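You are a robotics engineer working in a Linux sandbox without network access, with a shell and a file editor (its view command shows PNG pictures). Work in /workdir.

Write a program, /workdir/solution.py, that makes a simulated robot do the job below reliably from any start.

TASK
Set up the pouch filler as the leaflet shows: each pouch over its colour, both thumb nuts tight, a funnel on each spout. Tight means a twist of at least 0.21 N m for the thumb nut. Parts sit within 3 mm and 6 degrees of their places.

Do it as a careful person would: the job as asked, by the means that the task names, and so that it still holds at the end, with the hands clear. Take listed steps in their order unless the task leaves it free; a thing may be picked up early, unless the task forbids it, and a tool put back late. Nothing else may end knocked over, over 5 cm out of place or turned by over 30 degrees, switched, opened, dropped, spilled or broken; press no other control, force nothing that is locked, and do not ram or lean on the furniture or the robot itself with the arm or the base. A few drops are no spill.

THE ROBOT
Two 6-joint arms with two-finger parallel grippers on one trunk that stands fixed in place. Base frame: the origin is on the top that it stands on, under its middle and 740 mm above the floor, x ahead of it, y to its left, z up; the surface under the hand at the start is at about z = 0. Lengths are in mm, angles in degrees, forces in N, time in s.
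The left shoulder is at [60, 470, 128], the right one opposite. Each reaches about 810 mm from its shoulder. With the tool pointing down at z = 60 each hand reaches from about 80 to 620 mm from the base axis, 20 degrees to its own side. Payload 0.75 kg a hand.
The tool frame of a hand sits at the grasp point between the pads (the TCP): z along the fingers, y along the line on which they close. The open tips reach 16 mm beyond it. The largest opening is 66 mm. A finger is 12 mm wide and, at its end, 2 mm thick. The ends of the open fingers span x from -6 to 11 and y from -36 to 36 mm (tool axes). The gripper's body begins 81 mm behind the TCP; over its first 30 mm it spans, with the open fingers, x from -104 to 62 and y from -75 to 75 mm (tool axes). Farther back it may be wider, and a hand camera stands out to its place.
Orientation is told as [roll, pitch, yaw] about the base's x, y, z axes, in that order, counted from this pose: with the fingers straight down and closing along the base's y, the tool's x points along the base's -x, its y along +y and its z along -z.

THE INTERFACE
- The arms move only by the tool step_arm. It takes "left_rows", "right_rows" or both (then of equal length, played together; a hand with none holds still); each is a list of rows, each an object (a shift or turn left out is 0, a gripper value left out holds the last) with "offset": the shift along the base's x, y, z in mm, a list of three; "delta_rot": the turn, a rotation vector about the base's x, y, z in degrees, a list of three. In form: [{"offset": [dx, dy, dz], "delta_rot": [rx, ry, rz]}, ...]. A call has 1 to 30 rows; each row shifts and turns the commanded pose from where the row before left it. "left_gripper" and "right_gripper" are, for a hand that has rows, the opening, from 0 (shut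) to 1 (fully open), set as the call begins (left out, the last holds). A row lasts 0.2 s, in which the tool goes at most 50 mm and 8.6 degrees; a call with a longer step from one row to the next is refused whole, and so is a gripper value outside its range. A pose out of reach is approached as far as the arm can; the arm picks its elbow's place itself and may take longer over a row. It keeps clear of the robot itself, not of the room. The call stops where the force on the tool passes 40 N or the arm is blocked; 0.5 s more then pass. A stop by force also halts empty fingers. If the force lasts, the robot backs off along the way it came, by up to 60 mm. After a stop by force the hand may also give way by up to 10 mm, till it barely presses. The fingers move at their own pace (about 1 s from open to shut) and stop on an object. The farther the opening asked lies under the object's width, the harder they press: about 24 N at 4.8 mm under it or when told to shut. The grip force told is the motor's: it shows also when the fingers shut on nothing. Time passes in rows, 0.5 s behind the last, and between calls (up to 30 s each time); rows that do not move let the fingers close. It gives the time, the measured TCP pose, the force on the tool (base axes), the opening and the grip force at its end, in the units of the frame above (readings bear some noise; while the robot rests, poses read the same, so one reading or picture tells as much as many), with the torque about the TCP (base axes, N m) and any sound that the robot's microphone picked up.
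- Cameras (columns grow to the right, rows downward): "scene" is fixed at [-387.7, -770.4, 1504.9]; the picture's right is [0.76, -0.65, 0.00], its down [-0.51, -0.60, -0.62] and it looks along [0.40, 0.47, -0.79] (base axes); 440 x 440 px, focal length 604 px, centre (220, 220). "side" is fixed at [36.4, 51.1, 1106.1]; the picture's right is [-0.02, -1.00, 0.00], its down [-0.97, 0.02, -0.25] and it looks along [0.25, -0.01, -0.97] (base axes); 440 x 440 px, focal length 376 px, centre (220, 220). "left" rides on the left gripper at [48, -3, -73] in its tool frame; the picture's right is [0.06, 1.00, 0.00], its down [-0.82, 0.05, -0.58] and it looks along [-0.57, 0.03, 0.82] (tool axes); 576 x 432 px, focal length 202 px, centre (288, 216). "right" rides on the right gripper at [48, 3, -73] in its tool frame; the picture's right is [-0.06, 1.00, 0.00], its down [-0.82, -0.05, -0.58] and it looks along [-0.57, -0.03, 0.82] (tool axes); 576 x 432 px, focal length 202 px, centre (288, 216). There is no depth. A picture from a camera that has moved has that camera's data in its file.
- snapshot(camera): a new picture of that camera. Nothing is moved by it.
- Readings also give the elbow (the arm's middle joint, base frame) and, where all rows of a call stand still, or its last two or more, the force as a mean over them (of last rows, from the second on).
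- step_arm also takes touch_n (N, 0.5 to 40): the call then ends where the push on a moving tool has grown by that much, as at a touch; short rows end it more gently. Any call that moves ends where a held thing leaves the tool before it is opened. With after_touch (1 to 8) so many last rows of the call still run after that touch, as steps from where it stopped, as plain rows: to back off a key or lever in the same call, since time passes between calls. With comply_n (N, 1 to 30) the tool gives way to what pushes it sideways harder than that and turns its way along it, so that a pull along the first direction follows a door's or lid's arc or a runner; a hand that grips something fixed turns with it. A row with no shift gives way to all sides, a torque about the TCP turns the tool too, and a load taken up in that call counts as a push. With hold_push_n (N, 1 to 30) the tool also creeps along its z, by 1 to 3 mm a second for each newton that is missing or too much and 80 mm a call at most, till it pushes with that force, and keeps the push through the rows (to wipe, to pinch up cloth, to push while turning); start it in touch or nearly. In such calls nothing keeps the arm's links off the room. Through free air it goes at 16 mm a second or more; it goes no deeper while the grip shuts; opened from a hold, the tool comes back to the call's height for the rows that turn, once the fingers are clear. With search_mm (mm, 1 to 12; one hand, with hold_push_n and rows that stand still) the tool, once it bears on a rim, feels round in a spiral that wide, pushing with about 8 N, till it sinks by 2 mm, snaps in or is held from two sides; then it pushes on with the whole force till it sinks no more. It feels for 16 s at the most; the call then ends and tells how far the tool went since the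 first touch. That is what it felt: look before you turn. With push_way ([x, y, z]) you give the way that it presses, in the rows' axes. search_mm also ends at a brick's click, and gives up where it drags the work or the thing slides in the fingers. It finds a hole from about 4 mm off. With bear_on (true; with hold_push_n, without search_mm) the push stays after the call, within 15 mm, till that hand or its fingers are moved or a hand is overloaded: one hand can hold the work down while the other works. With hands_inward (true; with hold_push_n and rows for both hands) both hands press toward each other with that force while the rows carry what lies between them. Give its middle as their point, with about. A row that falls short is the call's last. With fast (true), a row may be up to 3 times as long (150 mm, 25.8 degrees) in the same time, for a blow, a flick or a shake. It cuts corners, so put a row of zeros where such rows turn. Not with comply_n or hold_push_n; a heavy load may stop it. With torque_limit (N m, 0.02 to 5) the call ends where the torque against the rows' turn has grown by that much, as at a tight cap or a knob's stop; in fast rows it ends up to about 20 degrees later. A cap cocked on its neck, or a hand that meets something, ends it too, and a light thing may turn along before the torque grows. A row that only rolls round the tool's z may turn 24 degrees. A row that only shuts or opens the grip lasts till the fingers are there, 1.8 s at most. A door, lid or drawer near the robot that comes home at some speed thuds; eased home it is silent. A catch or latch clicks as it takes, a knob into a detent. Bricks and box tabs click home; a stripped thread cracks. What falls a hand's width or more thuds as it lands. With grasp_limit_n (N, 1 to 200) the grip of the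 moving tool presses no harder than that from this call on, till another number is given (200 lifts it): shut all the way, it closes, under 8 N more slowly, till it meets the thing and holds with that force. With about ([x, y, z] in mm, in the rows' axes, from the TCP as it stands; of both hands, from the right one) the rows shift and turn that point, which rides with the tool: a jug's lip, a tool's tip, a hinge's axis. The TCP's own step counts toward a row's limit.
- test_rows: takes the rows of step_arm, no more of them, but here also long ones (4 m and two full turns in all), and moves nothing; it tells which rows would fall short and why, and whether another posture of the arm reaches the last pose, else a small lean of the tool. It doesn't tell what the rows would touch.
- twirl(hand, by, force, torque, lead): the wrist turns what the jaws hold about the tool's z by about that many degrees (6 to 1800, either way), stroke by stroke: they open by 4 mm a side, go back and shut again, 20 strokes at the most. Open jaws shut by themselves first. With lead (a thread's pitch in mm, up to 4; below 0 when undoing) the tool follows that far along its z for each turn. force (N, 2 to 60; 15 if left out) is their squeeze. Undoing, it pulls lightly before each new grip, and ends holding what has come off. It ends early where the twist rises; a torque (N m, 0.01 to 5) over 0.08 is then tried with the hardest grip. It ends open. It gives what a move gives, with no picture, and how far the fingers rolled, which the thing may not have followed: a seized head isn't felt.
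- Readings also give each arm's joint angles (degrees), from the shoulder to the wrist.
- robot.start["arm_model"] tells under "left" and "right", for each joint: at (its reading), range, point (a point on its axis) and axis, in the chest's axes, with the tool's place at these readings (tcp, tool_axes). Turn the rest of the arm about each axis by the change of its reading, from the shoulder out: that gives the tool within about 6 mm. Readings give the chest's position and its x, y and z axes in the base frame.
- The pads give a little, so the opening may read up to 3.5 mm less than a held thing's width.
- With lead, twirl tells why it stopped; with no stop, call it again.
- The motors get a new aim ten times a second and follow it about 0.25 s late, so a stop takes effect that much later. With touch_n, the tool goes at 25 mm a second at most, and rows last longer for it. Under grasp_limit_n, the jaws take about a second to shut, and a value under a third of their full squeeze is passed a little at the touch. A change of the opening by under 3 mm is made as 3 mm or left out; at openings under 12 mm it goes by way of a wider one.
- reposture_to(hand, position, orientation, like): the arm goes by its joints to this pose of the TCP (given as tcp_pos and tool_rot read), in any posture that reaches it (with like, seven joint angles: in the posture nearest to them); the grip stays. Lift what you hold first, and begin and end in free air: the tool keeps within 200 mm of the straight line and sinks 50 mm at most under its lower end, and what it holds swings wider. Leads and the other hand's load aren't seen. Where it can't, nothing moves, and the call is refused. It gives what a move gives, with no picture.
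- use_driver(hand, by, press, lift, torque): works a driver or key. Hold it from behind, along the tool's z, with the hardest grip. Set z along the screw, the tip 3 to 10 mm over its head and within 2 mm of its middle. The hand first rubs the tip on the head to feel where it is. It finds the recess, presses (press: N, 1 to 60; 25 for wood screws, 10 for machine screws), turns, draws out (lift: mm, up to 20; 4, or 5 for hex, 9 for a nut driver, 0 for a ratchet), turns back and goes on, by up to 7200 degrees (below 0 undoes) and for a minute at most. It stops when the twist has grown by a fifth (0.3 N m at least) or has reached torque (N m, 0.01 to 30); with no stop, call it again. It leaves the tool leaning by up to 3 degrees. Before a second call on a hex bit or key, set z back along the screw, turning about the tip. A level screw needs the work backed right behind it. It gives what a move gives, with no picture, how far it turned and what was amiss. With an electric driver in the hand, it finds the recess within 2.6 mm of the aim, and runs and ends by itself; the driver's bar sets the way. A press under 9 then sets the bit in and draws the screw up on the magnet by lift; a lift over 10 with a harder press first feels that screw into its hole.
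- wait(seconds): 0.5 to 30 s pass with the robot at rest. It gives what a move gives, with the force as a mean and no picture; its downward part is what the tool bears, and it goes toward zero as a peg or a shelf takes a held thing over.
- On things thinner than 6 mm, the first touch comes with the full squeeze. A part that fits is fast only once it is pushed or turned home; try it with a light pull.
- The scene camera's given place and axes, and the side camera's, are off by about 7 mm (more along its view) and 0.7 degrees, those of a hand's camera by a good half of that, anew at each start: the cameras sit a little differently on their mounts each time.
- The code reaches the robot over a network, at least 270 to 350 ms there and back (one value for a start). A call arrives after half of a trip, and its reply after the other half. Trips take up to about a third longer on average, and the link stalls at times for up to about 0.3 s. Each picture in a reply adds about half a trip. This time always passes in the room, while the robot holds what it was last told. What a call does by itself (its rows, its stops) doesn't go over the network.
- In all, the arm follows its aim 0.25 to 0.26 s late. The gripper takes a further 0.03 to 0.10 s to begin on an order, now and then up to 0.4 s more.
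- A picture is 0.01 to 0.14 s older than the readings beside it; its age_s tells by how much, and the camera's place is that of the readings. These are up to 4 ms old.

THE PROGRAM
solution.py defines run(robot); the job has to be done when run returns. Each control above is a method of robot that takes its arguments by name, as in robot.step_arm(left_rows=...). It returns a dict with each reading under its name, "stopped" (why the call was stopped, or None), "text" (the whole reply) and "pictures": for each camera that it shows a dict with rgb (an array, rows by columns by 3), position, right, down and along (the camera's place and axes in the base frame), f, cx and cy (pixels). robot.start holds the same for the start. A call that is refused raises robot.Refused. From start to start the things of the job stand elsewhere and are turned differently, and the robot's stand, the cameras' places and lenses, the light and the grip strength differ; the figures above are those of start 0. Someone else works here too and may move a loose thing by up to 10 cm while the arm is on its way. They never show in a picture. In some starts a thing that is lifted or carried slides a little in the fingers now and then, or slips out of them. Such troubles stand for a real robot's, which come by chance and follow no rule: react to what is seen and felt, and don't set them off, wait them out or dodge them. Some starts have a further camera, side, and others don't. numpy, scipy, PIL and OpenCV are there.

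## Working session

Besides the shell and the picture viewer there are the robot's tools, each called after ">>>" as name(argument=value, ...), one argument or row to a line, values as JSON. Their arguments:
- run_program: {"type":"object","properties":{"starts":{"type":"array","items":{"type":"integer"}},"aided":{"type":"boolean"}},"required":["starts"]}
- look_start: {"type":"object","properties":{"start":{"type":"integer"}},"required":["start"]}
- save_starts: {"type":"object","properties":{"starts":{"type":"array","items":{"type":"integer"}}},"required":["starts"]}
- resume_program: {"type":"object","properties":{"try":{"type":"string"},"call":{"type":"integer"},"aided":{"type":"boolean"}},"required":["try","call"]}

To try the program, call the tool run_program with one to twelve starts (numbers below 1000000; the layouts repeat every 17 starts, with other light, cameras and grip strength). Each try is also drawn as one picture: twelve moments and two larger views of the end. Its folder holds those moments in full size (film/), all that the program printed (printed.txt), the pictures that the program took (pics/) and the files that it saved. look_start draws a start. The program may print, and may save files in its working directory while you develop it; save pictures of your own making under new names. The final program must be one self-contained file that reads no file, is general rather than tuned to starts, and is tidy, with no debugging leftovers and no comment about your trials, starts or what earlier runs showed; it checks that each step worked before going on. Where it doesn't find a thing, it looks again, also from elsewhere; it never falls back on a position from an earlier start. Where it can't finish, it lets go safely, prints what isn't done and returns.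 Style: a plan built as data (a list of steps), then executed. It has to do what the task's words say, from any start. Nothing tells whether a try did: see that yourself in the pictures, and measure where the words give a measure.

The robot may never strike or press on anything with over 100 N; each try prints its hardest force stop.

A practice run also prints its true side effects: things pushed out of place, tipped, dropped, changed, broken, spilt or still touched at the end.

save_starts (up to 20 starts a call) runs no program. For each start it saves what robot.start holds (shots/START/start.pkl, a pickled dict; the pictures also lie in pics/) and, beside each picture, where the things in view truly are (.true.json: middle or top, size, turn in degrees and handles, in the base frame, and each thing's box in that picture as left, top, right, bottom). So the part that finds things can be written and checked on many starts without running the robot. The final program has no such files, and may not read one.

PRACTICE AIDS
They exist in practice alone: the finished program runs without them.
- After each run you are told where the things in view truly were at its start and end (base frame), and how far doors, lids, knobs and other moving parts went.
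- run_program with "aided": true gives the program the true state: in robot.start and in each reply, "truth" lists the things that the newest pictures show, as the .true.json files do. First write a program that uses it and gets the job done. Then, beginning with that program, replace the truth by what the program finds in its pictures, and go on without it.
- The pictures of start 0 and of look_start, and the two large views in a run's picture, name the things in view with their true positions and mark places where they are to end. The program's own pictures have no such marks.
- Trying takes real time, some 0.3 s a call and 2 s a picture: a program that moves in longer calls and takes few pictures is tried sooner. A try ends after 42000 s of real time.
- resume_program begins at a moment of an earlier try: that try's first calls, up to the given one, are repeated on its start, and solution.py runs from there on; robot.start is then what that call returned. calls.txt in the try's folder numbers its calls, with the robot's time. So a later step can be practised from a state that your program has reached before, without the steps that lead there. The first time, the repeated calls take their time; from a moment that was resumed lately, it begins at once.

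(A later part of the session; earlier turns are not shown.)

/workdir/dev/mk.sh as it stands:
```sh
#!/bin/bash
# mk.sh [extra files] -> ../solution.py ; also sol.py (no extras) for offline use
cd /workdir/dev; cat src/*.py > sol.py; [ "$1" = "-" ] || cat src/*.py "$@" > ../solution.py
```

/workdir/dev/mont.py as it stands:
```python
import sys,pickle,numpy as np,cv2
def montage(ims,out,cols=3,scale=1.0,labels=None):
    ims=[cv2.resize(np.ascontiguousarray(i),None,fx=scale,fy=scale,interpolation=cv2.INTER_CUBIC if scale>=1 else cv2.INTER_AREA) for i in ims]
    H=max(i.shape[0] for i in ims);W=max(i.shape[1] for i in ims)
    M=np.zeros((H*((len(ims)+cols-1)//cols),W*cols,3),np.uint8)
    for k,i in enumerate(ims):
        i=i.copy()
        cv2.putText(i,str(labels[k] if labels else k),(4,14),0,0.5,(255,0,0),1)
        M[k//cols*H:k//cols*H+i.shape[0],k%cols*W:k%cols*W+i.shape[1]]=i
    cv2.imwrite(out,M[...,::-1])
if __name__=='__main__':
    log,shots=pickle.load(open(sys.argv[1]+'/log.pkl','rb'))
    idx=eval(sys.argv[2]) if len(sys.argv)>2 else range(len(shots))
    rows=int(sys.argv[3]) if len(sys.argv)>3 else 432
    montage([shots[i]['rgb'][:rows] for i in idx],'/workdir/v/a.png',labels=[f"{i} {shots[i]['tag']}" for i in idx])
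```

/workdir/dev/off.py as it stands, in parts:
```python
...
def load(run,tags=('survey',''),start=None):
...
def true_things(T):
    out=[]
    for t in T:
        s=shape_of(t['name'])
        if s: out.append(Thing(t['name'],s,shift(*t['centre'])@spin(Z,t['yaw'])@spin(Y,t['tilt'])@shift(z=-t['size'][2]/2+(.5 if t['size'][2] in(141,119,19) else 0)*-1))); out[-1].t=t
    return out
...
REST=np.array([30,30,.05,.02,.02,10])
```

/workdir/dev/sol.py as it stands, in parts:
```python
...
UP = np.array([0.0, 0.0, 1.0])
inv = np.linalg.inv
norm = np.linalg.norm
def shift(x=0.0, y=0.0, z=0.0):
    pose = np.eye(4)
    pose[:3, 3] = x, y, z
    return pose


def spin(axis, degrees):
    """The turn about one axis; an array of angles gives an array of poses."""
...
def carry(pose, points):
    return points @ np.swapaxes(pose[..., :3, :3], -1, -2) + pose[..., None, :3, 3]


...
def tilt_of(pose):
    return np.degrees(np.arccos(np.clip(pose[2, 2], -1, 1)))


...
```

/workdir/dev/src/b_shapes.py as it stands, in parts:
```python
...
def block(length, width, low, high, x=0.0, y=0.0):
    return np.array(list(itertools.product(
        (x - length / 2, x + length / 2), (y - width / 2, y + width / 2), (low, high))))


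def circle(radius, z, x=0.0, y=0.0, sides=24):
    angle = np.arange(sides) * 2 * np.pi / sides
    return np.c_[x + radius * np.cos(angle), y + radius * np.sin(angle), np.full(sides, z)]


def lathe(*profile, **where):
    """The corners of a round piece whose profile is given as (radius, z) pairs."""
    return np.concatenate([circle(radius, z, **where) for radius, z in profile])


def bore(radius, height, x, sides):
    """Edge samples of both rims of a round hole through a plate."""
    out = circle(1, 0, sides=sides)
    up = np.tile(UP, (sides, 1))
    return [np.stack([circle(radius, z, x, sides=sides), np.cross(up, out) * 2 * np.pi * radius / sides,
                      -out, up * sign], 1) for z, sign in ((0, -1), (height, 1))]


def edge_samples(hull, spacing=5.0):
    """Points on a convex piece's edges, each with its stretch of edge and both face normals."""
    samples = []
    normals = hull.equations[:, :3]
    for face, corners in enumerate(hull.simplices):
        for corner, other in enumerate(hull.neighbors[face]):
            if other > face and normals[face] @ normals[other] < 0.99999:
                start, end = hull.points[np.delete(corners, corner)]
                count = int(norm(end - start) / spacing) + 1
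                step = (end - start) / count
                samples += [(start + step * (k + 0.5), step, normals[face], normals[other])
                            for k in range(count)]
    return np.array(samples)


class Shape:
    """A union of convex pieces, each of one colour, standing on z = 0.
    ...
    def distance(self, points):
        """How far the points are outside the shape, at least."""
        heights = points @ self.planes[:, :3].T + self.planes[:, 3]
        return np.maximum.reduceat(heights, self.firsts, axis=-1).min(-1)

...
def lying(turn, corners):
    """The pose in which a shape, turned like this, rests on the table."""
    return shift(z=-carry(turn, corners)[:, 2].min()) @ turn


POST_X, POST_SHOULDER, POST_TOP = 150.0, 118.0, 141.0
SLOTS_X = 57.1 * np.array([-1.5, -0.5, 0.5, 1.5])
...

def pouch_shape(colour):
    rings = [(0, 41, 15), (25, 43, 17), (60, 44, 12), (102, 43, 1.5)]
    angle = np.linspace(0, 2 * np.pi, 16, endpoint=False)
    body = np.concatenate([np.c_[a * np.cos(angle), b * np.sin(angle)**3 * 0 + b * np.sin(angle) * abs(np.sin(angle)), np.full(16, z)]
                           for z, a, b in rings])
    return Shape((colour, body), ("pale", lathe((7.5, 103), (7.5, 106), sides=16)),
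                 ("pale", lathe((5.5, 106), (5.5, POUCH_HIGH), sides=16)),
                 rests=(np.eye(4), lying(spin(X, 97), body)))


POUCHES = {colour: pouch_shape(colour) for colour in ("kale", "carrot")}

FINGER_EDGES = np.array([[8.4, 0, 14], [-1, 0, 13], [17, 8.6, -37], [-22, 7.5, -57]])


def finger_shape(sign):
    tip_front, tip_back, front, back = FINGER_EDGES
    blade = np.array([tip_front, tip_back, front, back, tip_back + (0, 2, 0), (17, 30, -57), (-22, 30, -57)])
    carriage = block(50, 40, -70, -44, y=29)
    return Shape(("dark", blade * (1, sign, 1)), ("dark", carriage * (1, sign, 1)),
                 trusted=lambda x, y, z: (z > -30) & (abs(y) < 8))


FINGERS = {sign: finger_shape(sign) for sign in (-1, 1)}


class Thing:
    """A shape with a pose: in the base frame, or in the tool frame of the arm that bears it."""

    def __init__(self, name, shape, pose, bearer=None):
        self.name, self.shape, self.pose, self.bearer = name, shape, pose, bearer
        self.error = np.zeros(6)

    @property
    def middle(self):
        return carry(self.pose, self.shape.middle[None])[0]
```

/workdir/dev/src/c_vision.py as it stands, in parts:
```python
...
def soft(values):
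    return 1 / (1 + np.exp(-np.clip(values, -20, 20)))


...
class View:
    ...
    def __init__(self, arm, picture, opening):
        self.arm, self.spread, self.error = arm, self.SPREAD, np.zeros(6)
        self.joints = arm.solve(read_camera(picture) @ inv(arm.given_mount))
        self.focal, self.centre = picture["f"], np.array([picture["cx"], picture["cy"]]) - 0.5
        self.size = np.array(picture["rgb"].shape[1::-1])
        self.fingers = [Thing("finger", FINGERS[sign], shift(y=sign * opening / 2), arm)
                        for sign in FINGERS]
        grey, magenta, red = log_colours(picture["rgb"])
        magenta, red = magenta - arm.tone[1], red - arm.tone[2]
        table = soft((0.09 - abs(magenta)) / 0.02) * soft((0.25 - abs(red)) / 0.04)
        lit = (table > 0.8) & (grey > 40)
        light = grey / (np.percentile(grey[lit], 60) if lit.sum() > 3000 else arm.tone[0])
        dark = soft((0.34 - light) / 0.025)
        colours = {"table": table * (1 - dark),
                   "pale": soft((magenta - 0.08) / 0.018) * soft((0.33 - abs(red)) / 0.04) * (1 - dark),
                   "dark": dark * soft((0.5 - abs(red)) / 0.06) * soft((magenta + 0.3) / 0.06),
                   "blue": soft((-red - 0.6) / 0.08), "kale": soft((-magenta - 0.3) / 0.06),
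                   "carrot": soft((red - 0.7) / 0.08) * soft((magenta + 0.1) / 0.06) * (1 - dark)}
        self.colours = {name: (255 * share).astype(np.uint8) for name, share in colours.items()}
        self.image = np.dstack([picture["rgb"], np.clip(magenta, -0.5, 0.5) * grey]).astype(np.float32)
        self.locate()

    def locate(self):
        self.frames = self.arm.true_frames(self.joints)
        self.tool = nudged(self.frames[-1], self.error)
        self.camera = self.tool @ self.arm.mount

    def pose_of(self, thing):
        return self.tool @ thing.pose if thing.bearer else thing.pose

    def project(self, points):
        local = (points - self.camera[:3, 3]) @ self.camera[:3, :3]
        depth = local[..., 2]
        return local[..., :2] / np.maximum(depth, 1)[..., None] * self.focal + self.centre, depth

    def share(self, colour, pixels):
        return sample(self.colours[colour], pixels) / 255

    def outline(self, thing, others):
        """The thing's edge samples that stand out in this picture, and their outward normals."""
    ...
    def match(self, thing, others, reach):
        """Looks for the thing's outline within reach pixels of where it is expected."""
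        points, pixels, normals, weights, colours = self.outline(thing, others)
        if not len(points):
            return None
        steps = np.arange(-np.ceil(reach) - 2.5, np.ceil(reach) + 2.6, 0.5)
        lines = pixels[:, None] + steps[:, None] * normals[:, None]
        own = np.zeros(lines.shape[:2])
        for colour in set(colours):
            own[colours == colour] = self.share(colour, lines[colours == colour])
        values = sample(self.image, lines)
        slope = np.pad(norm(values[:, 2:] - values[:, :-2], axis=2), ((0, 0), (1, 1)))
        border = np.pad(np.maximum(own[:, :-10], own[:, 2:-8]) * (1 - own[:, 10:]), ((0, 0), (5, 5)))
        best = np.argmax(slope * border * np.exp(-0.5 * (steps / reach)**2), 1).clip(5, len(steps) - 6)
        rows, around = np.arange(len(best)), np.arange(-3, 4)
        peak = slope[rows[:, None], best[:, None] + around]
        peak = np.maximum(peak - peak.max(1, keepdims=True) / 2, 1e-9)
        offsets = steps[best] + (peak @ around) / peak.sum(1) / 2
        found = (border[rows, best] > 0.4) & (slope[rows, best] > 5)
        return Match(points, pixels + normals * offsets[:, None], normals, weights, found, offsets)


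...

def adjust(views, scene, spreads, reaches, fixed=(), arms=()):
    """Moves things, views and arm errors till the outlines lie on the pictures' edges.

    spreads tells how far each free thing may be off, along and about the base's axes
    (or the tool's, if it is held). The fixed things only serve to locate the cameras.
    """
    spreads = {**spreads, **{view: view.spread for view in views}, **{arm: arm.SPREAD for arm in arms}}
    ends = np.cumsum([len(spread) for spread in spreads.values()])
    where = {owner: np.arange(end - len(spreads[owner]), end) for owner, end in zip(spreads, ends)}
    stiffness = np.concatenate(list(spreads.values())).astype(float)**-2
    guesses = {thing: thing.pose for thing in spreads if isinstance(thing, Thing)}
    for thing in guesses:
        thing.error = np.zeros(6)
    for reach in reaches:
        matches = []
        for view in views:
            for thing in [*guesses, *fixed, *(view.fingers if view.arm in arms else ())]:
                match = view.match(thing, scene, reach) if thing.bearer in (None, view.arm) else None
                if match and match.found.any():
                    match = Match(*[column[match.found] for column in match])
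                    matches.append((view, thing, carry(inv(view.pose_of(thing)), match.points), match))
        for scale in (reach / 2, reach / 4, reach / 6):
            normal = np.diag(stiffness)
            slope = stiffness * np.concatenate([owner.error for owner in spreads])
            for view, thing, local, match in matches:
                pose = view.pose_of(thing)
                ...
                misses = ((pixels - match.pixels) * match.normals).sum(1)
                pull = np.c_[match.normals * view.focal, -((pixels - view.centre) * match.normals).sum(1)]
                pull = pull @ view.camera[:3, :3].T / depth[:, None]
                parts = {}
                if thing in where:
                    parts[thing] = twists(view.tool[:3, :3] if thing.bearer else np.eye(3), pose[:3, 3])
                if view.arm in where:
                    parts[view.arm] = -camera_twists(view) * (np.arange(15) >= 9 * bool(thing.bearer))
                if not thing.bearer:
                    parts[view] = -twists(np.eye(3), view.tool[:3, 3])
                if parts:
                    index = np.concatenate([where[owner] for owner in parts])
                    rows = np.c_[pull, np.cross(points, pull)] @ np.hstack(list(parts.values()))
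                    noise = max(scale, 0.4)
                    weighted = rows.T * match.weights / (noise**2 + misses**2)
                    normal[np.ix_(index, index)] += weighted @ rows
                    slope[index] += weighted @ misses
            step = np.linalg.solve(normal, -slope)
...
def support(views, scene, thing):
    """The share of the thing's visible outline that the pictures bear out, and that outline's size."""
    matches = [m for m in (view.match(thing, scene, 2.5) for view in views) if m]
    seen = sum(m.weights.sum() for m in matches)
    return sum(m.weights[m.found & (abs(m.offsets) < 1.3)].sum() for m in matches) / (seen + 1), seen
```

View /workdir/v/a.png

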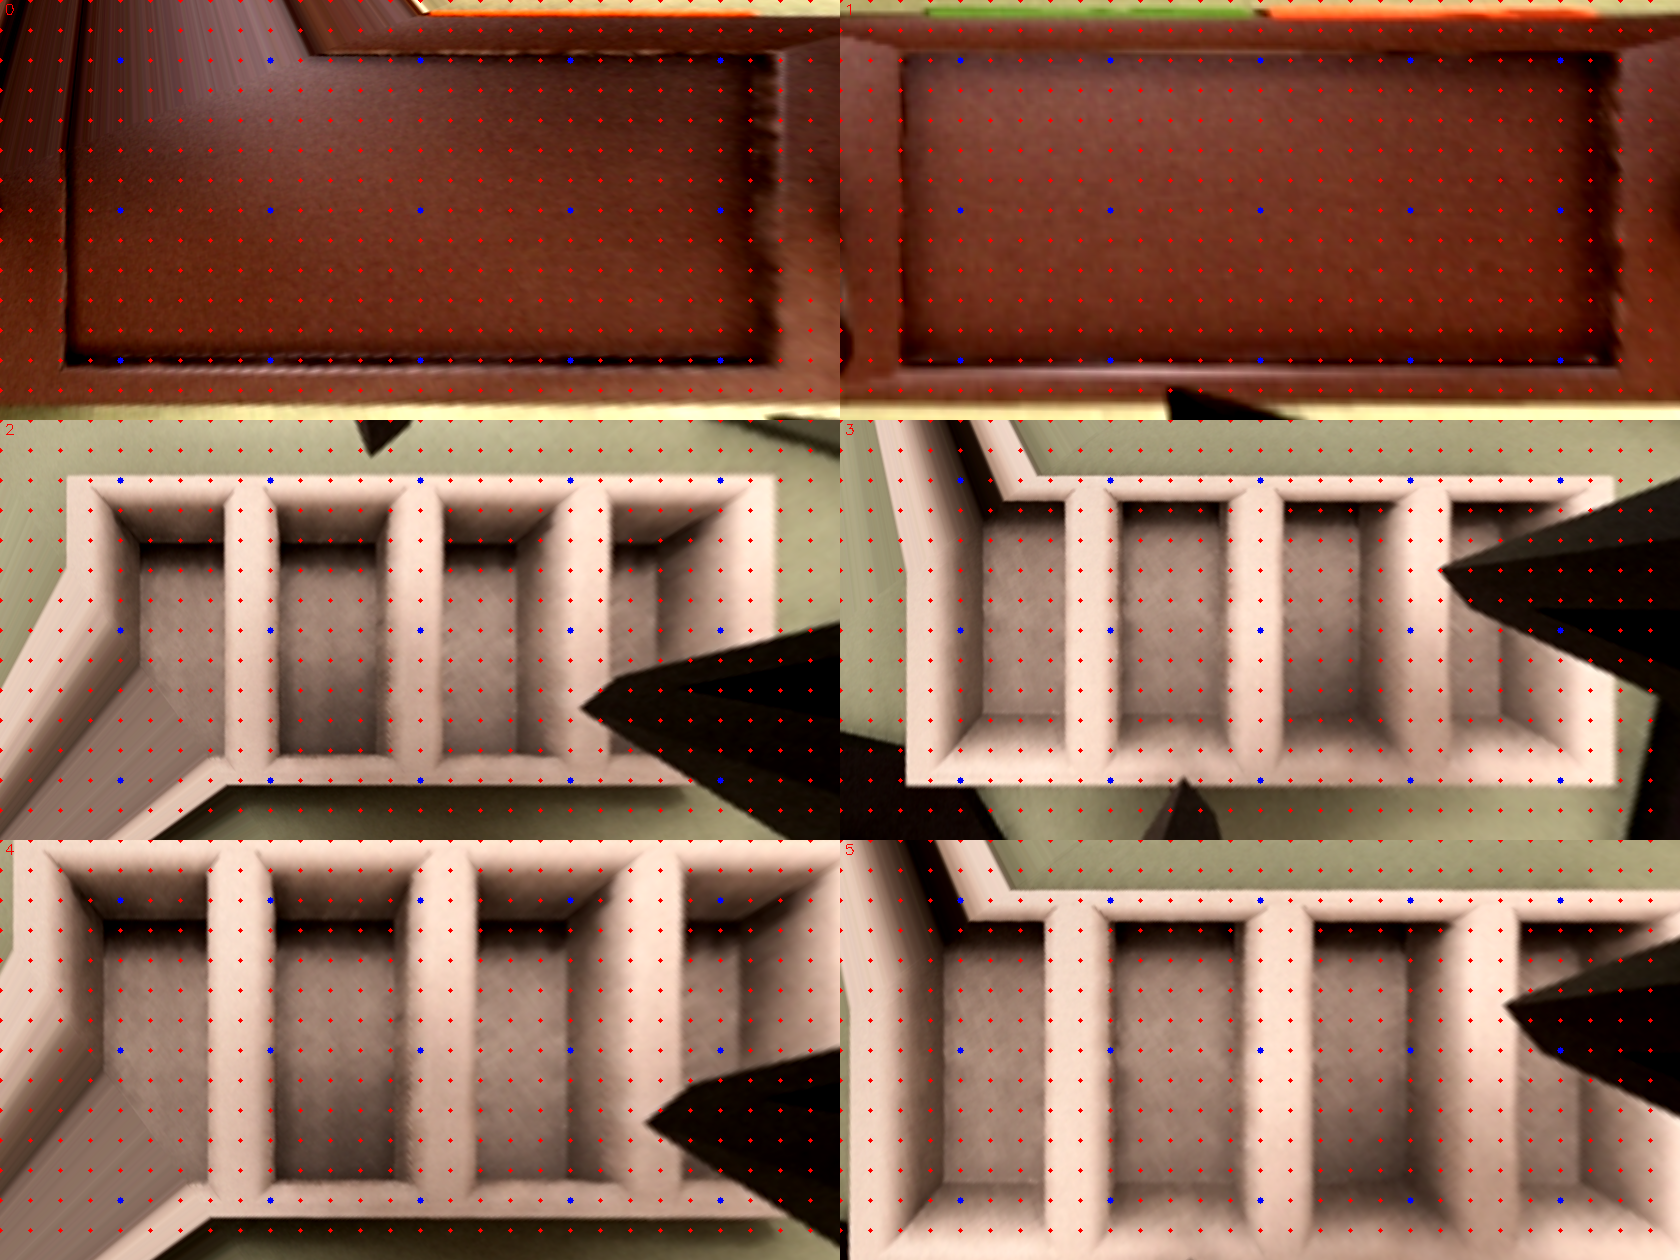

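```bash
cd /workdir/dev; python3 - <<'E'
s=open('src/b_shapes.py').read()
a=s.index("def bore("); b=s.index("def edge_samples")
s=s[:a]+'''def rim(radius, z, x, sides):
    """Edge samples of the upper rim of a round hole."""
    out, up = circle(1, 0, sides=sides), np.tile(UP, (sides, 1))
    stretch = np.cross(up, out) * 2 * np.pi * radius / sides
    return np.stack([circle(radius, z, x, sides=sides), stretch, -out, up], 1)


'''+s[b:]
a=s.index("POST_X, POST_SHOULDER"); b=s.index("class Thing")
s=s[:a]+'''def pouch_shape(colour):
    along = np.sin(np.linspace(0, 2 * np.pi, 16, endpoint=False))
    along = np.arcsin(along) / (np.pi / 2)
    across = np.where(abs(np.arange(16) - 8) < 4, -1, 1) * (1 - along**2)
    sections = ((0, 37.8, 15), (25, 40.6, 18.7), (55, 43.4, 13.5), (80, 44.9, 4.9), (98, 43, 1.3))
    body = np.concatenate([np.c_[half_width * along, half_depth * across, np.full(16, z)]
                           for z, half_width, half_depth in sections])
    return Shape((colour, body), ("pale", lathe((7.9, 101.6), (7.9, 106.4), sides=16)),
                 ("pale", lathe((4.55, 106.4), (4.55, 118.1), sides=16)),
                 rests=(np.eye(4), lying(spin(X, 98), body), lying(spin(X, -98), body)))


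def finger_shape(sign):
    """A finger in the tool frame, with its gripping face at y = 0."""
    blade = np.array([(9, 0.3, 16.7), (-1.3, 0, 15.9), (-1.3, 2, 15.9), (-27.6, 7.3, -57),
                      (9.4, 38, -37), (-22, 30, -57)])
    pieces = blade, block(50, 66, -68, -41, y=41), np.r_[blade[[0, 3, 4]], [(22, 8, -46)]]
    return Shape(*[("dark", piece * (1, sign, 1)) for piece in pieces],
                 trusted=lambda x, y, z: (z > -25) & (abs(y) < 14))


POST_X, POST_SHOULDER, POST_TOP, DECK = 150.0, 120.0, 141.0, 14.0
SLOTS_X = 57.0 * np.array([-1.5, -0.5, 0.5, 1.5])
BRIDGE_THICK = 10.0

STAND = Shape(
    ("pale", block(334.9, 130.1, 0, DECK)),
    *[("pale", lathe((radius, low), (radius, high), x=x, sides=12)) for x in (-POST_X, POST_X)
      for radius, low, high in ((8, DECK, POST_SHOULDER), (3.9, POST_SHOULDER, 140.4))],
    trusted=lambda x, y, z: (z > 110) | (z > DECK - 0.01) & ((abs(x) > 165) | (abs(y) > 60)))
RACK = Shape(("pale", block(235.7, 103, 0, 40.3)), trusted=lambda x, y, z: z > 25)
BRIDGE = Shape(("blue", block(336.3, 44, 0, BRIDGE_THICK)), trusted=lambda x, y, z: z > 1,
               holes=[rim(12.65, BRIDGE_THICK, x, 16) for x in SLOTS_X]
               + [rim(5.1, BRIDGE_THICK, x, 8) for x in (-POST_X, POST_X)])
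KNOB = lathe((15.2, 6), (15.2, 19.2), sides=8)
NUT = Shape(("dark", KNOB), ("brass", lathe((9, 0), (9, 6), sides=8)),
            trusted=lambda x, y, z: np.hypot(x, y) > 12, period=45)
FUNNEL_PIECES = [lathe((26.3, 56.3), (26.3, 40), (13.5, 18)), lathe((15.8, 9.5), (15.8, 17)),
                 lathe((10.5, 0), (10.5, 18))]
FUNNEL = Shape(*[("pale", piece) for piece in FUNNEL_PIECES], period=0,
               rests=(np.eye(4), lying(spin(Y, 72), np.concatenate(FUNNEL_PIECES))))
POUCHES = {colour: pouch_shape(colour) for colour in ("kale", "carrot")}
HOLDER = Shape(("dark", block(134.7, 134.7, 0, 13.7)), trusted=lambda x, y, z: z > 13, period=90)
LEAFLET = Shape(("pale", np.array([(x, y, z) for x in (-210, 210)
                                   for y, z in ((-96, 0), (96, 0), (96, 265))])),
                trusted=lambda x, y, z: (y < -95) | (z > 0) & (y < 0), period=360)
FINGERS = {sign: finger_shape(sign) for sign in (-1, 1)}


'''+s[b:]
open('src/b_shapes.py','w').write(s)
s=open('src/c_vision.py').read()
s=s.replace("    def share(self, colour, pixels):",'''    def open_area(self):
        """A mask of the picture's part that the gripper does not cover."""
        mask = np.full(self.size[::-1], 255, np.uint8)
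        for finger in self.fingers:
            for piece in finger.shape.pieces:
                pixels = self.project(carry(self.pose_of(finger), piece))[0]
                cv2.fillConvexPoly(mask, cv2.convexHull(pixels.astype(np.int32)), 0)
        mask[-25:] = 0
        return cv2.erode(mask, np.ones((9, 9)))

    def share(self, colour, pixels):''')
open('src/c_vision.py','w').write(s)
E
cat > src/d_finding.py <<'E'


# ------------------------------------------------------------------- finding things

CELL = 4.0
GRID = np.stack(np.meshgrid(np.arange(-40, 860, CELL), np.arange(-660, 780, CELL), indexing="ij"), -1)
LEVELS = np.array([8.0, 17, 30, 42, 54, 74, 94])
UPRIGHT = np.array([20, 20, 2, 0.02, 0.02, 15])
TUMBLED = np.array([20, 20, 4, 10, 10, 15])


def spread_of(thing):
    return UPRIGHT if tilt_of(thing.pose) < 3 else TUMBLED


def top_view(view, image, z):
    """The image laid onto the grid at height z, and how sharp it is there."""
    corner = np.array([[CELL, 0, GRID[0, 0, 0]], [0, CELL, GRID[0, 0, 1]], [0, 0, z], [0, 0, 1]])
    lens = np.array([[view.focal, 0, view.centre[0]], [0, view.focal, view.centre[1]], [0, 0, 1]])
    warp = (lens @ inv(view.camera)[:3] @ corner)[:, [1, 0, 2]]
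    laid = cv2.warpPerspective(image, warp, GRID.shape[1::-1], flags=cv2.INTER_LINEAR | cv2.WARP_INVERSE_MAP)
    rows, columns = np.ogrid[:GRID.shape[0], :GRID.shape[1]]
    depth = (warp[2, 0] * columns + warp[2, 1] * rows + warp[2, 2]).astype(np.float32)
    return laid.astype(np.float32) / 255, (depth > 20) * (200 / np.maximum(depth, 200))**2


def evidence(views, colour, levels):
    """For each level and cell: 1 where all pictures show the colour, -1 where they see through it."""
    votes, weights = np.zeros((2, len(levels)) + GRID.shape[:2], np.float32)
    for view in views:
        image = np.dstack([view.colours[colour], view.colours["table"], view.open_area()])
        for k, z in enumerate(levels):
            laid, sharpness = top_view(view, image, z)
            weight = sharpness * laid[..., 2]
            votes[k] += weight * (laid[..., 0] - 2 * laid[..., 1])
            weights[k] += weight
    return np.clip(votes / (weights + 0.02), -1, 1)


def stencil(shape, pose, levels):
    """Weights that reward the shape's cross-sections and penalise a fringe around them."""
    half = int(norm(carry(pose, shape.corners)[:, :2], axis=1).max() / CELL) + 4
    steps = CELL * np.arange(-half, half + 1)
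    points = np.stack(np.meshgrid(steps, steps, levels, indexing="ij"), -1)
    outside = np.moveaxis(shape.distance(carry(inv(pose), points)), -1, 0)
    inside = outside < 0
    covered = np.minimum.accumulate(outside[::-1])[::-1]
    fringe = (covered > 1) & (covered < 11) & (inside.sum((1, 2)) > 0)[:, None, None]
    return (inside / inside.sum() - 0.6 * fringe / fringe.sum()).astype(np.float32)


def guesses(views, shape, allowed, most):
    """The likeliest resting poses of a shape whose middle is in an allowed cell."""
    levels = LEVELS[LEVELS < shape.pieces[0][:, 2].max()]
    layers = evidence(views, shape.colour, levels)
    results = []
    for rest in shape.rests:
        rest = shift(*-carry(rest, shape.middle[None])[0, :2]) @ rest
        period = shape.period or (1 if tilt_of(rest) < 1 else 360)
        poses = spin(Z, np.arange(0, period, min(20, 800 / shape.radius))) @ rest
        scores = np.array([sum(cv2.filter2D(layer, -1, weights, borderType=cv2.BORDER_CONSTANT)
                               for layer, weights in zip(layers, stencil(shape, pose, levels))
                               if weights.any()) for pose in poses])
        best = np.where(allowed, scores.max(0), -1)
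        for _ in range(most):
            cell = np.unravel_index(best.argmax(), best.shape)
            if best[cell] > 0.45:
                results.append((best[cell], shift(*GRID[cell]) @ poses[scores[:, cell[0], cell[1]].argmax()]))
            best[norm(GRID - GRID[cell], axis=-1) < 0.5 * shape.radius] = -1
    return [pose for _, pose in sorted(results, key=lambda result: -result[0])]


def overlap(thing, other):
    """Whether the thing's core lies inside the other thing."""
    core = carry(thing.pose, (thing.shape.corners + thing.shape.middle) / 2)
    inside = other.shape.distance(carry(inv(other.pose), core)) < 0
    return inside.mean() > 0.2


def filled(views, scene, thing):
    """The share of pixels just inside the thing's outline that have its colour."""
    shares, weights = [np.zeros(0)], [np.zeros(0)]
    for view in views:
        points, pixels, normals, weight, _ = view.outline(thing, scene)
        if len(points):
            inner = (pixels + view.project(carry(view.pose_of(thing), thing.shape.middle[None]))[0] * 0.3) / 1.3
            shares.append(1 - view.share("table", (inner - normals)[None])[0])
            weights.append(weight)
    return np.concatenate(shares) @ np.concatenate(weights) / (np.concatenate(weights).sum() + 1e-9)


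def find(views, scene, name, shape, count=1, allowed=True):
    """Up to count things of this shape that the pictures bear out and the scene still lacks."""
    scored = []
    for pose in guesses(views, shape, allowed, count + 3):
        thing = Thing(name, shape, pose)
        if not any(overlap(thing, other) for other in scene if not other.bearer):
            adjust(views, scene, {thing: spread_of(thing)}, (8, 5, 3, 2), steady=True)
            share, size = support(views, scene, thing)
            if share > 0.4 and size > 5 and filled(views, scene, thing) > 0.85:
                scored.append((share, thing))
    found = []
    for _, thing in sorted(scored, key=lambda item: -item[0]):
        if len(found) < count and not any(overlap(thing, other) for other in found):
            found.append(thing)
    return found


def bare_table(views):
    """The cells in which some picture shows the table."""
    bare = np.zeros(GRID.shape[:2], bool)
    for view in views:
        laid, sharpness = top_view(view, view.colours["table"] & view.open_area(), 0)
        bare |= laid * (sharpness > 0.08) > 0.7
    return cv2.morphologyEx(bare.astype(np.uint8), cv2.MORPH_OPEN, np.ones((3, 3))) > 0
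E
python3 - <<'E'
s=open('/workdir/dev/src/c_vision.py').read()
s=s.replace("def adjust(views, scene, spreads, reaches, fixed=(), arms=()):","def adjust(views, scene, spreads, reaches, fixed=(), arms=(), steady=False):")
s=s.replace("""    (or the tool's, if it is held). The fixed things only serve to locate the cameras.
""","""    (or the tool's, if it is held). The fixed things only serve to locate the cameras,
    which steady keeps where they are.
""")
s=s.replace("spreads = {**spreads, **{view: view.spread for view in views}, **{arm: arm.SPREAD for arm in arms}}","spreads = {**spreads, **{view: view.spread for view in views if not steady},\n               **{arm: arm.SPREAD for arm in arms}}")
s=s.replace("                if not thing.bearer:\n                    parts[view]","                if view in where and not thing.bearer:\n                    parts[view]")
s=s.replace("""            for view in views:
                view.locate()
""","""            for view in () if steady else views:
                view.locate()
""")
open('/workdir/dev/src/c_vision.py','w').write(s)
E
cat > t4.py <<'E'
from off import *
def survey(arms,V):
    A=list(arms.values()); t0=time.time()
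    S=[Thing(n,s,guesses(V,s,True,1)[0]) for n,s in (('bridge',BRIDGE),)]
    adjust(V,S,{t:REST for t in S},(24,20,14,10,6,4),arms=A); print('t',time.time()-t0,support(V,S,S[0]))
    for n,s,c in (('stand',STAND,1),('rack',RACK,1),('holder',HOLDER,1)): S+=find(V,S,n,s,c)
    adjust(V,S,{t:REST for t in S},(5,3,2),arms=A); print('t',time.time()-t0)
    for n,s,c in (('leaflet',LEAFLET,2),('kale',POUCHES['kale'],2),('carrot',POUCHES['carrot'],2),('funnel',FUNNEL,4),('nut',NUT,2)): S+=find(V,S,n,s,c); print(n,round(time.time()-t0,1),end=' ')
    adjust(V,S,{t:spread_of(t)*[1,1,.02 if t.shape.radius>70 else 1,1,1,1] for t in S if t.shape is not LEAFLET},(3,2,2),arms=A); print('t',time.time()-t0)
    return S
if __name__=='__main__':
    arms,V,T=load(sys.argv[1],('survey',)); TT=true_things(T)
    S=survey(arms,V)
    for a in arms.values(): print(a.error)
    for t in S:
        c=min([x for x in TT if x.shape is t.shape],key=lambda x:norm(x.middle-t.middle))
        print(t.name,t.middle,t.middle-c.middle,round(tilt_of(t.pose)),np.round(support(V,S,t),2),round(filled(V,S,t),2))
    im=np.dstack([bare_table(V)*255]*3).astype(np.uint8)
    for t in S:
        for p in t.shape.pieces: cv2.polylines(im,[cv2.convexHull(np.round((carry(t.pose,p)[:,:2]-GRID[0,0])/CELL).astype(np.int32)[:,::-1].copy())],True,(255,0,0))
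    montage([im[::-1,::-1]],'../v/a.png',1,3)
E
python3 t4.py 007_start15
```

```text
t 0.777534008026123 (np.float64(0.959548287493897), np.float64(1016.9650299620405))
t 3.2694251537323
leaflet 7.8 kale 9.8 carrot 11.3 funnel 13.0 nut 13.3 t 14.889509439468384
[ 0.14 -0.06 -0.19 -1.44  0.26  1.06  0.01  1.3  -1.49 -5.3   2.37  4.61  0.07 -0.21  0.13]
[ 0.16  0.25 -0.24  1.23 -1.79  0.48 -0.02 -1.32 -0.07 -5.77 -1.97  7.79 -0.19 -0.35 -0.27]
bridge [243.31  21.99   5.  ] [ 2.31  1.99 -0.  ] 0 [   0.96 1018.  ] 0.94
stand [367.15  -7.6   70.01] [ 3.15  3.4  -0.19] 0 [  0.95 781.75] 0.93
rack [284.99 336.48  19.41] [-0.01  2.48 -0.74] 0 [  1.   560.61] 1.0
holder [448.71 298.86   5.76] [ 0.71  3.86 -1.09] 0 [  0.98 334.4 ] 1.0
leaflet [548.65 706.32 130.7 ] [-96.35 717.32  -2.3 ] 0 [  0.81 192.8 ] 1.0
leaflet [242.87 701.2  131.94] [-402.13  712.2    -1.06] 0 [  0.8  216.05] 1.0
kale [ 471.68 -349.     59.19] [4.68 3.   0.14] 0 [  0.78 394.4 ] 0.97
kale [110.81 -45.51  59.43] [2.81 1.49 0.38] 0 [  0.75 230.16] 0.97
carrot [ 323.42 -264.79   60.02] [4.42 2.21 0.97] 0 [  0.49 435.59] 1.0
carrot [ 224.46 -312.1    60.32] [5.46 1.9  1.27] 0 [  0.48 458.  ] 0.99
funnel [396.6  191.44  23.78] [ 1.49  3.37 -0.3 ] 55 [  0.91 208.22] 1.0
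funnel [393.21 422.19  26.89] [ 0.21  4.19 -1.26] 0 [  0.88 205.51] 0.96
funnel [598.02 284.58  26.65] [ 1.02  4.58 -1.5 ] 0 [  0.84 220.89] 0.92
nut [ 493.47 -189.84    9.65] [3.47 3.16 0.05] 0 [  0.98 133.41] 0.99
nut [486.18 -79.94   9.61] [3.18 4.06 0.01] 0 [  0.97 177.74] 1.0
```

View /workdir/v/a.png

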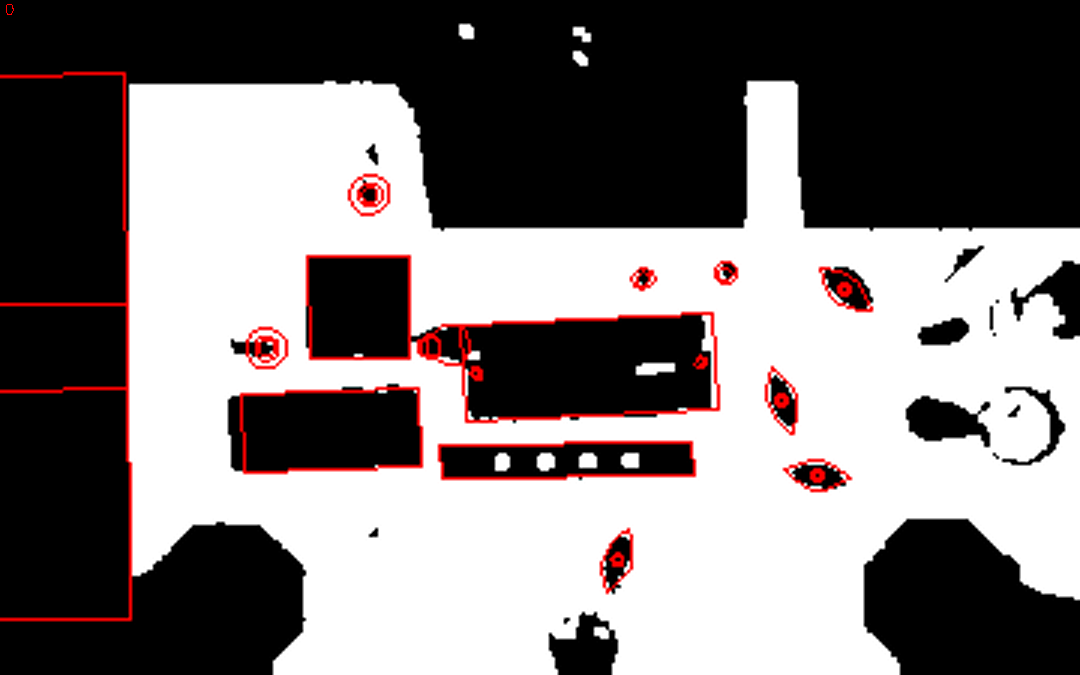

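```bash
cd /workdir/dev; python3 - <<'E'
s=open('src/c_vision.py').read()
s=s.replace("steps = np.arange(-np.ceil(reach) - 2.5, np.ceil(reach) + 2.6, 0.5)","steps = np.arange(-np.ceil(reach) - 4.5, np.ceil(reach) + 2.6, 0.5)")
s=s.replace("border = np.pad(np.maximum(own[:, :-10], own[:, 2:-8]) * (1 - own[:, 10:]), ((0, 0), (5, 5)))","inside = np.maximum.reduce([own[:, :-14], own[:, 4:-10], own[:, 6:-8]])\n        border = np.pad(inside * (1 - own[:, 14:]), ((0, 0), (9, 5)))")
s=s.replace('soft((-magenta - 0.3) / 0.06)','soft((-magenta - 0.24) / 0.05)').replace('soft((red - 0.7) / 0.08) * soft((magenta + 0.1) / 0.06)','soft((red - 0.62) / 0.07) * soft((magenta + 0.15) / 0.05)')
open('src/c_vision.py','w').write(s)
s=open('src/d_finding.py').read()
a=s.index("def bare_table")
s=s[:a]+'''def footprint(things, margin):
    """The cells that lie under these things or within margin of them."""
    mask = np.zeros(GRID.shape[:2], np.uint8)
    for thing in things:
        cells = (carry(thing.pose, thing.shape.corners)[:, 1::-1] - GRID[0, 0, ::-1]) / CELL
        cv2.fillConvexPoly(mask, cv2.convexHull(cells.round().astype(np.int32)), 1)
    return distances(mask) <= margin


def distances(mask):
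    """For each cell, how far it is to the nearest cell of the mask."""
    return cv2.distanceTransform((mask == 0).astype(np.uint8), cv2.DIST_L2, 5) * CELL


class Room:
    """The walls behind and beside the table, and the clutter that is none of the known things."""

    CLUTTER_HIGH = 112

    def __init__(self, views):
        best, votes, weights = np.zeros((3,) + GRID.shape[:2], np.float32)
        for view in views:
            laid, sharpness = top_view(view, np.dstack([view.colours["table"], view.open_area()]), 0)
            weight = sharpness * laid[..., 1]
            best = np.maximum(best, laid[..., 0] * (weight > 0.08))
            votes += weight * laid[..., 0]
            weights += weight
        self.bare = votes > 0.45 * weights + 0.01
        _, labels, sizes, _ = cv2.connectedComponentsWithStats((best > 0.7).astype(np.uint8))
        table = labels == 1 + sizes[1:, cv2.CC_STAT_AREA].argmax()
        self.back = GRID[table.sum(1) > 12, 0, 0].max()
        self.side = GRID[0, table.sum(0) > 25, 1].max()
        self.clutter = np.full(GRID.shape[:2], 999.0)

    def within(self, margin):
        return (GRID[..., 0] < self.back - margin) & (GRID[..., 1] < self.side - margin)

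    def note_clutter(self, scene):
        self.bare |= footprint(scene, 28)
        rest = cv2.morphologyEx((~self.bare & self.within(25)).astype(np.uint8), cv2.MORPH_OPEN,
                                np.ones((6, 6)))
        self.clutter = distances(rest)
'''
s=s.replace('''    for pose in guesses(views, shape, allowed, count + 3):
        thing = Thing(name, shape, pose)
        if not any(overlap(thing, other) for other in scene if not other.bearer):
            adjust(views, scene, {thing: spread_of(thing)}, (8, 5, 3, 2), steady=True)
            share, size = support(views, scene, thing)
            if share > 0.4 and size > 5 and filled(views, scene, thing) > 0.85:
                scored.append((share, thing))
''','''    taken = footprint([t for t in scene if t.shape.colour == shape.colour and not t.bearer], 0)
    for pose in guesses(views, shape, allowed & ~taken, count + 3):
        thing = Thing(name, shape, pose)
        adjust(views, scene, {thing: spread_of(thing)}, (8, 5, 3, 2), steady=True)
        share, size = support(views, scene, thing)
        if share > 0.4 and size > 5 and filled(views, scene, thing) > 0.85:
            scored.append((share, thing))
''').replace("def find(views, scene, name, shape, count=1, allowed=True):","def find(views, scene, name, shape, count, allowed):")
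open('src/d_finding.py','w').write(s)
s=open('t4.py').read()
s=s.replace("    for n,s,c in (('stand'","    room=Room(V); survey.room=room; print(room.back,room.side)\n    for n,s,c in (('stand'").replace("find(V,S,n,s,c)","find(V,S,n,s,c,room.within(70 if s is LEAFLET else 15))").replace("    return S","    room.note_clutter(S)\n    return S").replace("bare_table(V)*255]*3","survey.room.bare*100+(survey.room.clutter>0)*155]*3")
open('t4.py','w').write(s)
E
python3 t4.py 007_start15
```

```text
t 0.7496435642242432 (np.float64(0.9619016576429738), np.float64(1018.261815057587))
748.0 604.0
t 3.365509271621704
leaflet 8.0 kale 10.1 carrot 11.7 funnel 13.8 nut 14.3 t 15.776881456375122
[ 0.13 -0.07 -0.22 -1.42  0.28  0.7   0.02  1.35 -2.22 -5.47  1.93  4.16  0.04 -0.2  -0.22]
[ 0.16  0.27 -0.25  1.24 -1.79  0.45 -0.03 -1.38 -0.09 -5.78 -1.93  7.78 -0.18 -0.34 -0.23]
bridge [243.26  21.99   4.99] [ 2.26  1.99 -0.01] 0 [   0.96 1018.41] 0.94
stand [367.07  -7.6   70.  ] [ 3.07  3.4  -0.2 ] 0 [  0.96 777.66] 0.93
rack [284.92 336.42  19.28] [-0.08  2.42 -0.87] 0 [  1.   560.06] 1.0
holder [448.61 298.81   5.67] [ 0.61  3.81 -1.18] 0 [  0.97 333.95] 1.0
kale [110.83 -45.43  59.53] [2.83 1.57 0.48] 0 [  0.81 231.25] 0.97
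kale [ 471.75 -349.06   59.  ] [ 4.75  2.94 -0.05] 0 [  0.82 392.15] 0.97
carrot [ 323.35 -264.96   59.89] [4.35 2.04 0.84] 0 [  0.64 434.83] 1.0
carrot [ 224.35 -312.17   60.13] [5.35 1.83 1.08] 0 [  0.62 456.91] 0.99
funnel [396.52 191.43  23.73] [ 1.41  3.36 -0.36] 55 [  0.9  207.23] 1.0
funnel [393.11 422.12  26.8 ] [ 0.11  4.12 -1.35] 0 [  0.88 205.11] 0.96
funnel [597.91 284.56  26.46] [ 0.91  4.56 -1.69] 0 [  0.85 220.88] 0.92
nut [486.12 -79.94   9.55] [ 3.12  4.06 -0.05] 0 [  0.96 177.75] 1.0
nut [ 493.42 -189.81    9.59] [ 3.42  3.19 -0.01] 0 [  0.95 131.55] 1.0/workdir/dev/sol.py:623: RuntimeWarning: overflow encountered in multiply
  return cv2.distanceTransform((mask == 0).astype(np.uint8), cv2.DIST_L2, 5) * CELL
```

View /workdir/v/a.png

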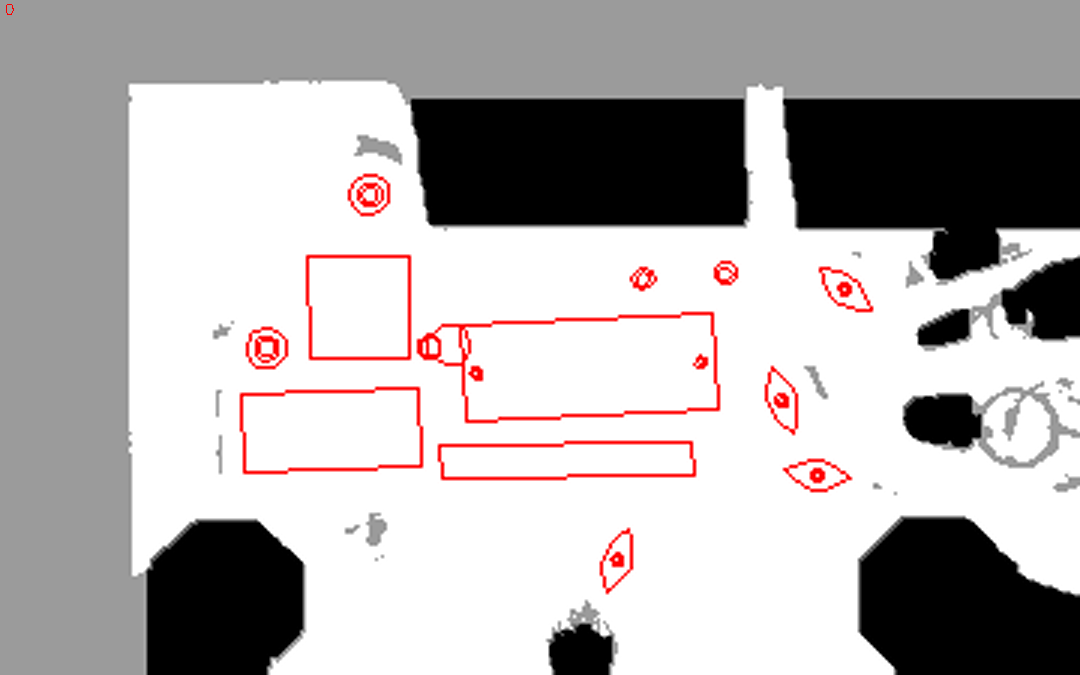

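```bash
cd /workdir/dev; sed -i 's/cv2.DIST_L2, 5) \* CELL/cv2.DIST_L2, 5).clip(0, 999) * CELL/' src/d_finding.py; cat > t5.py <<'E'
from t4 import *
arms,V,T=load(sys.argv[1],('survey',)); TT=true_things(T)
S=survey(arms,V); room=survey.room
print([(t['name'],t['centre'],t['size']) for t in T if 'funnel' in t['name'] or 'leaf' in t['name']])
for sh in (FUNNEL,LEAFLET):
  for p in guesses(V,sh,room.within(70)&~footprint([t for t in S if t.shape.colour=='pale'],0),4):
    t=Thing('x',sh,p); adjust(V,S,{t:spread_of(t)},(8,5,3,2),steady=True); print(p[:3,3],t.pose[:3,3],round(tilt_of(t.pose)),np.round(support(V,S,t),2),round(filled(V,S,t),2))
e=evidence(V,'pale',LEVELS[[0,3,6]])
montage([np.dstack([((x+1)*127).astype(np.uint8)[::-1,::-1]]*3) for x in e],'../v/a.png',3,1.5)
E
python3 t5.py 007_start15 | tail -14
```

```text
leaflet 8.8 kale 10.8 carrot 12.4 funnel 14.8 nut 15.4 t 17.024043560028076
[('small funnel', [158.0, 269.0, 28.0], [52.0, 52.0, 56.0]), ('small funnel', [393.0, 418.0, 28.0], [52.0, 52.0, 56.0]), ('small funnel', [395.0, 188.0, 24.0], [52.0, 52.0, 56.0]), ('small funnel', [597.0, 280.0, 28.0], [52.0, 52.0, 56.0]), ('funnel holder', [448.0, 295.0, 7.0], [135.0, 135.0, 14.0]), ('leaflet', [645.0, -11.0, 133.0], [420.0, 193.0, 265.0])]
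[156. 272.   0.] [159.03 270.97  -0.49] 0 [  0.8  246.07] 0.84
[ 556. -312.    0.] [ 560.65 -312.71    2.41] 0 [  0.24 236.18] 1.0
[404.65 478.37  12.65] [406.36 463.66  13.49] 58 [ 0.23 49.04] 0.85
[559.35 206.37  12.65] [561.63 201.69   6.13] 68 [  0.3  268.76] 0.99
[658.77 284.    12.65] [638.53 285.71  12.63] 54 [ 0.16 40.35] 0.73
[ 559.35 -342.37   12.65] [ 558.72 -342.17    8.36] 72 [  0.33 240.36] 0.99
[ 632. -204.    0.] [ 626.38 -204.5     0.63] 0 [  0.12 172.19] 0.97
[560.   4.   0.] [565.33   5.06  -1.11] 0 [  0.19 299.41] 1.0
[624.  -8.   0.] [629.02  -3.11   0.03] 0 [ 0.2  39.08] 1.0
[ 632. -480.    0.] [ 592.36 -497.67   -0.25] 0 [ 0.17 44.82] 0.99
[ 676. -152.    0.] [ 669.33 -130.87    5.9 ] 0 [  0.15 309.02] 0.9
[352. 164.   0.] [332.22 150.46  -1.12] 0 [  0.06 335.07] 0.63
```

View /workdir/v/a.png

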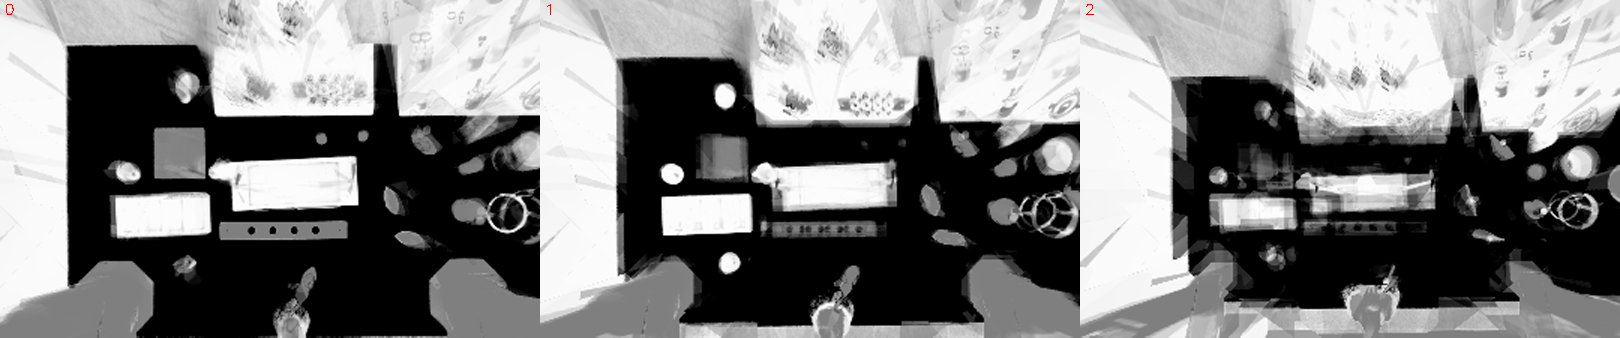

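```bash
cd /workdir/dev; python3 - <<'E'
s=open('src/d_finding.py').read()
a=s.index("def filled"); b=s.index("def find(")
s=s[:a]+s[b:]
s=s.replace("share > 0.4 and size > 5 and filled(views, scene, thing) > 0.85","share > 0.45 and size > 5")
s=s.replace("adjust(views, scene, {thing: spread_of(thing)}, (8, 5, 3, 2), steady=True)","reaches = (24, 16) * (shape is LEAFLET) + (8, 5, 3, 2)\n        adjust(views, scene, {thing: spread_of(thing)}, reaches, steady=True)")
open('src/d_finding.py','w').write(s)
for f in('t4.py','t5.py'):
    s=open(f).read().replace(",round(filled(V,S,t),2)",""); open(f,'w').write(s)
E
python3 t4.py 007_start15 | cut -c1-90 | grep -v -e kale -e carrot -e nut;  python3 t4.py 007_start11 | cut -c1-90 | tail -16
```

```text
t 0.7998142242431641 (np.float64(0.9619016576429738), np.float64(1018.261815057587))
748.0 604.0
t 3.5505874156951904
[ 0.12 -0.07 -0.19 -1.4   0.27  0.67  0.06  1.43 -2.03 -5.48  1.85  4.16  0.02 -0.19 -0.26
[ 0.19  0.27 -0.25  1.22 -1.8   0.45 -0.04 -1.45 -0.1  -5.78 -1.92  7.78 -0.18 -0.35 -0.23
bridge [243.17  21.92   4.98] [ 2.17  1.92 -0.02] 0 [   0.96 1018.26]
stand [366.99  -7.59  69.99] [ 2.99  3.41 -0.21] 0 [  0.97 777.69]
rack [284.7  336.4   19.29] [-0.3   2.4  -0.86] 0 [  1.   560.04]
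holder [448.41 298.82   5.67] [ 0.41  3.82 -1.18] 0 [  0.97 333.99]
funnel [396.38 191.52  23.64] [ 1.28  3.45 -0.45] 55 [  0.91 209.59]
funnel [392.88 422.11  26.83] [-0.12  4.11 -1.32] 0 [  0.88 205.12]
funnel [597.68 284.65  26.42] [ 0.68  4.65 -1.73] 0 [  0.85 220.38]
funnel [158.87 270.85  27.81] [ 0.87  1.85 -0.34] 0 [  0.81 245.29]Traceback (most recent call last):
  File "/workdir/dev/t4.py", line 15, in <module>
    S=survey(arms,V)
  File "/workdir/dev/t4.py", line 4, in survey
    S=[Thing(n,s,guesses(V,s,True,1)[0]) for n,s in (('bridge',BRIDGE),)]
                 ~~~~~~~~~~~~~~~~~~~^^^
IndexError: list index out of range
```

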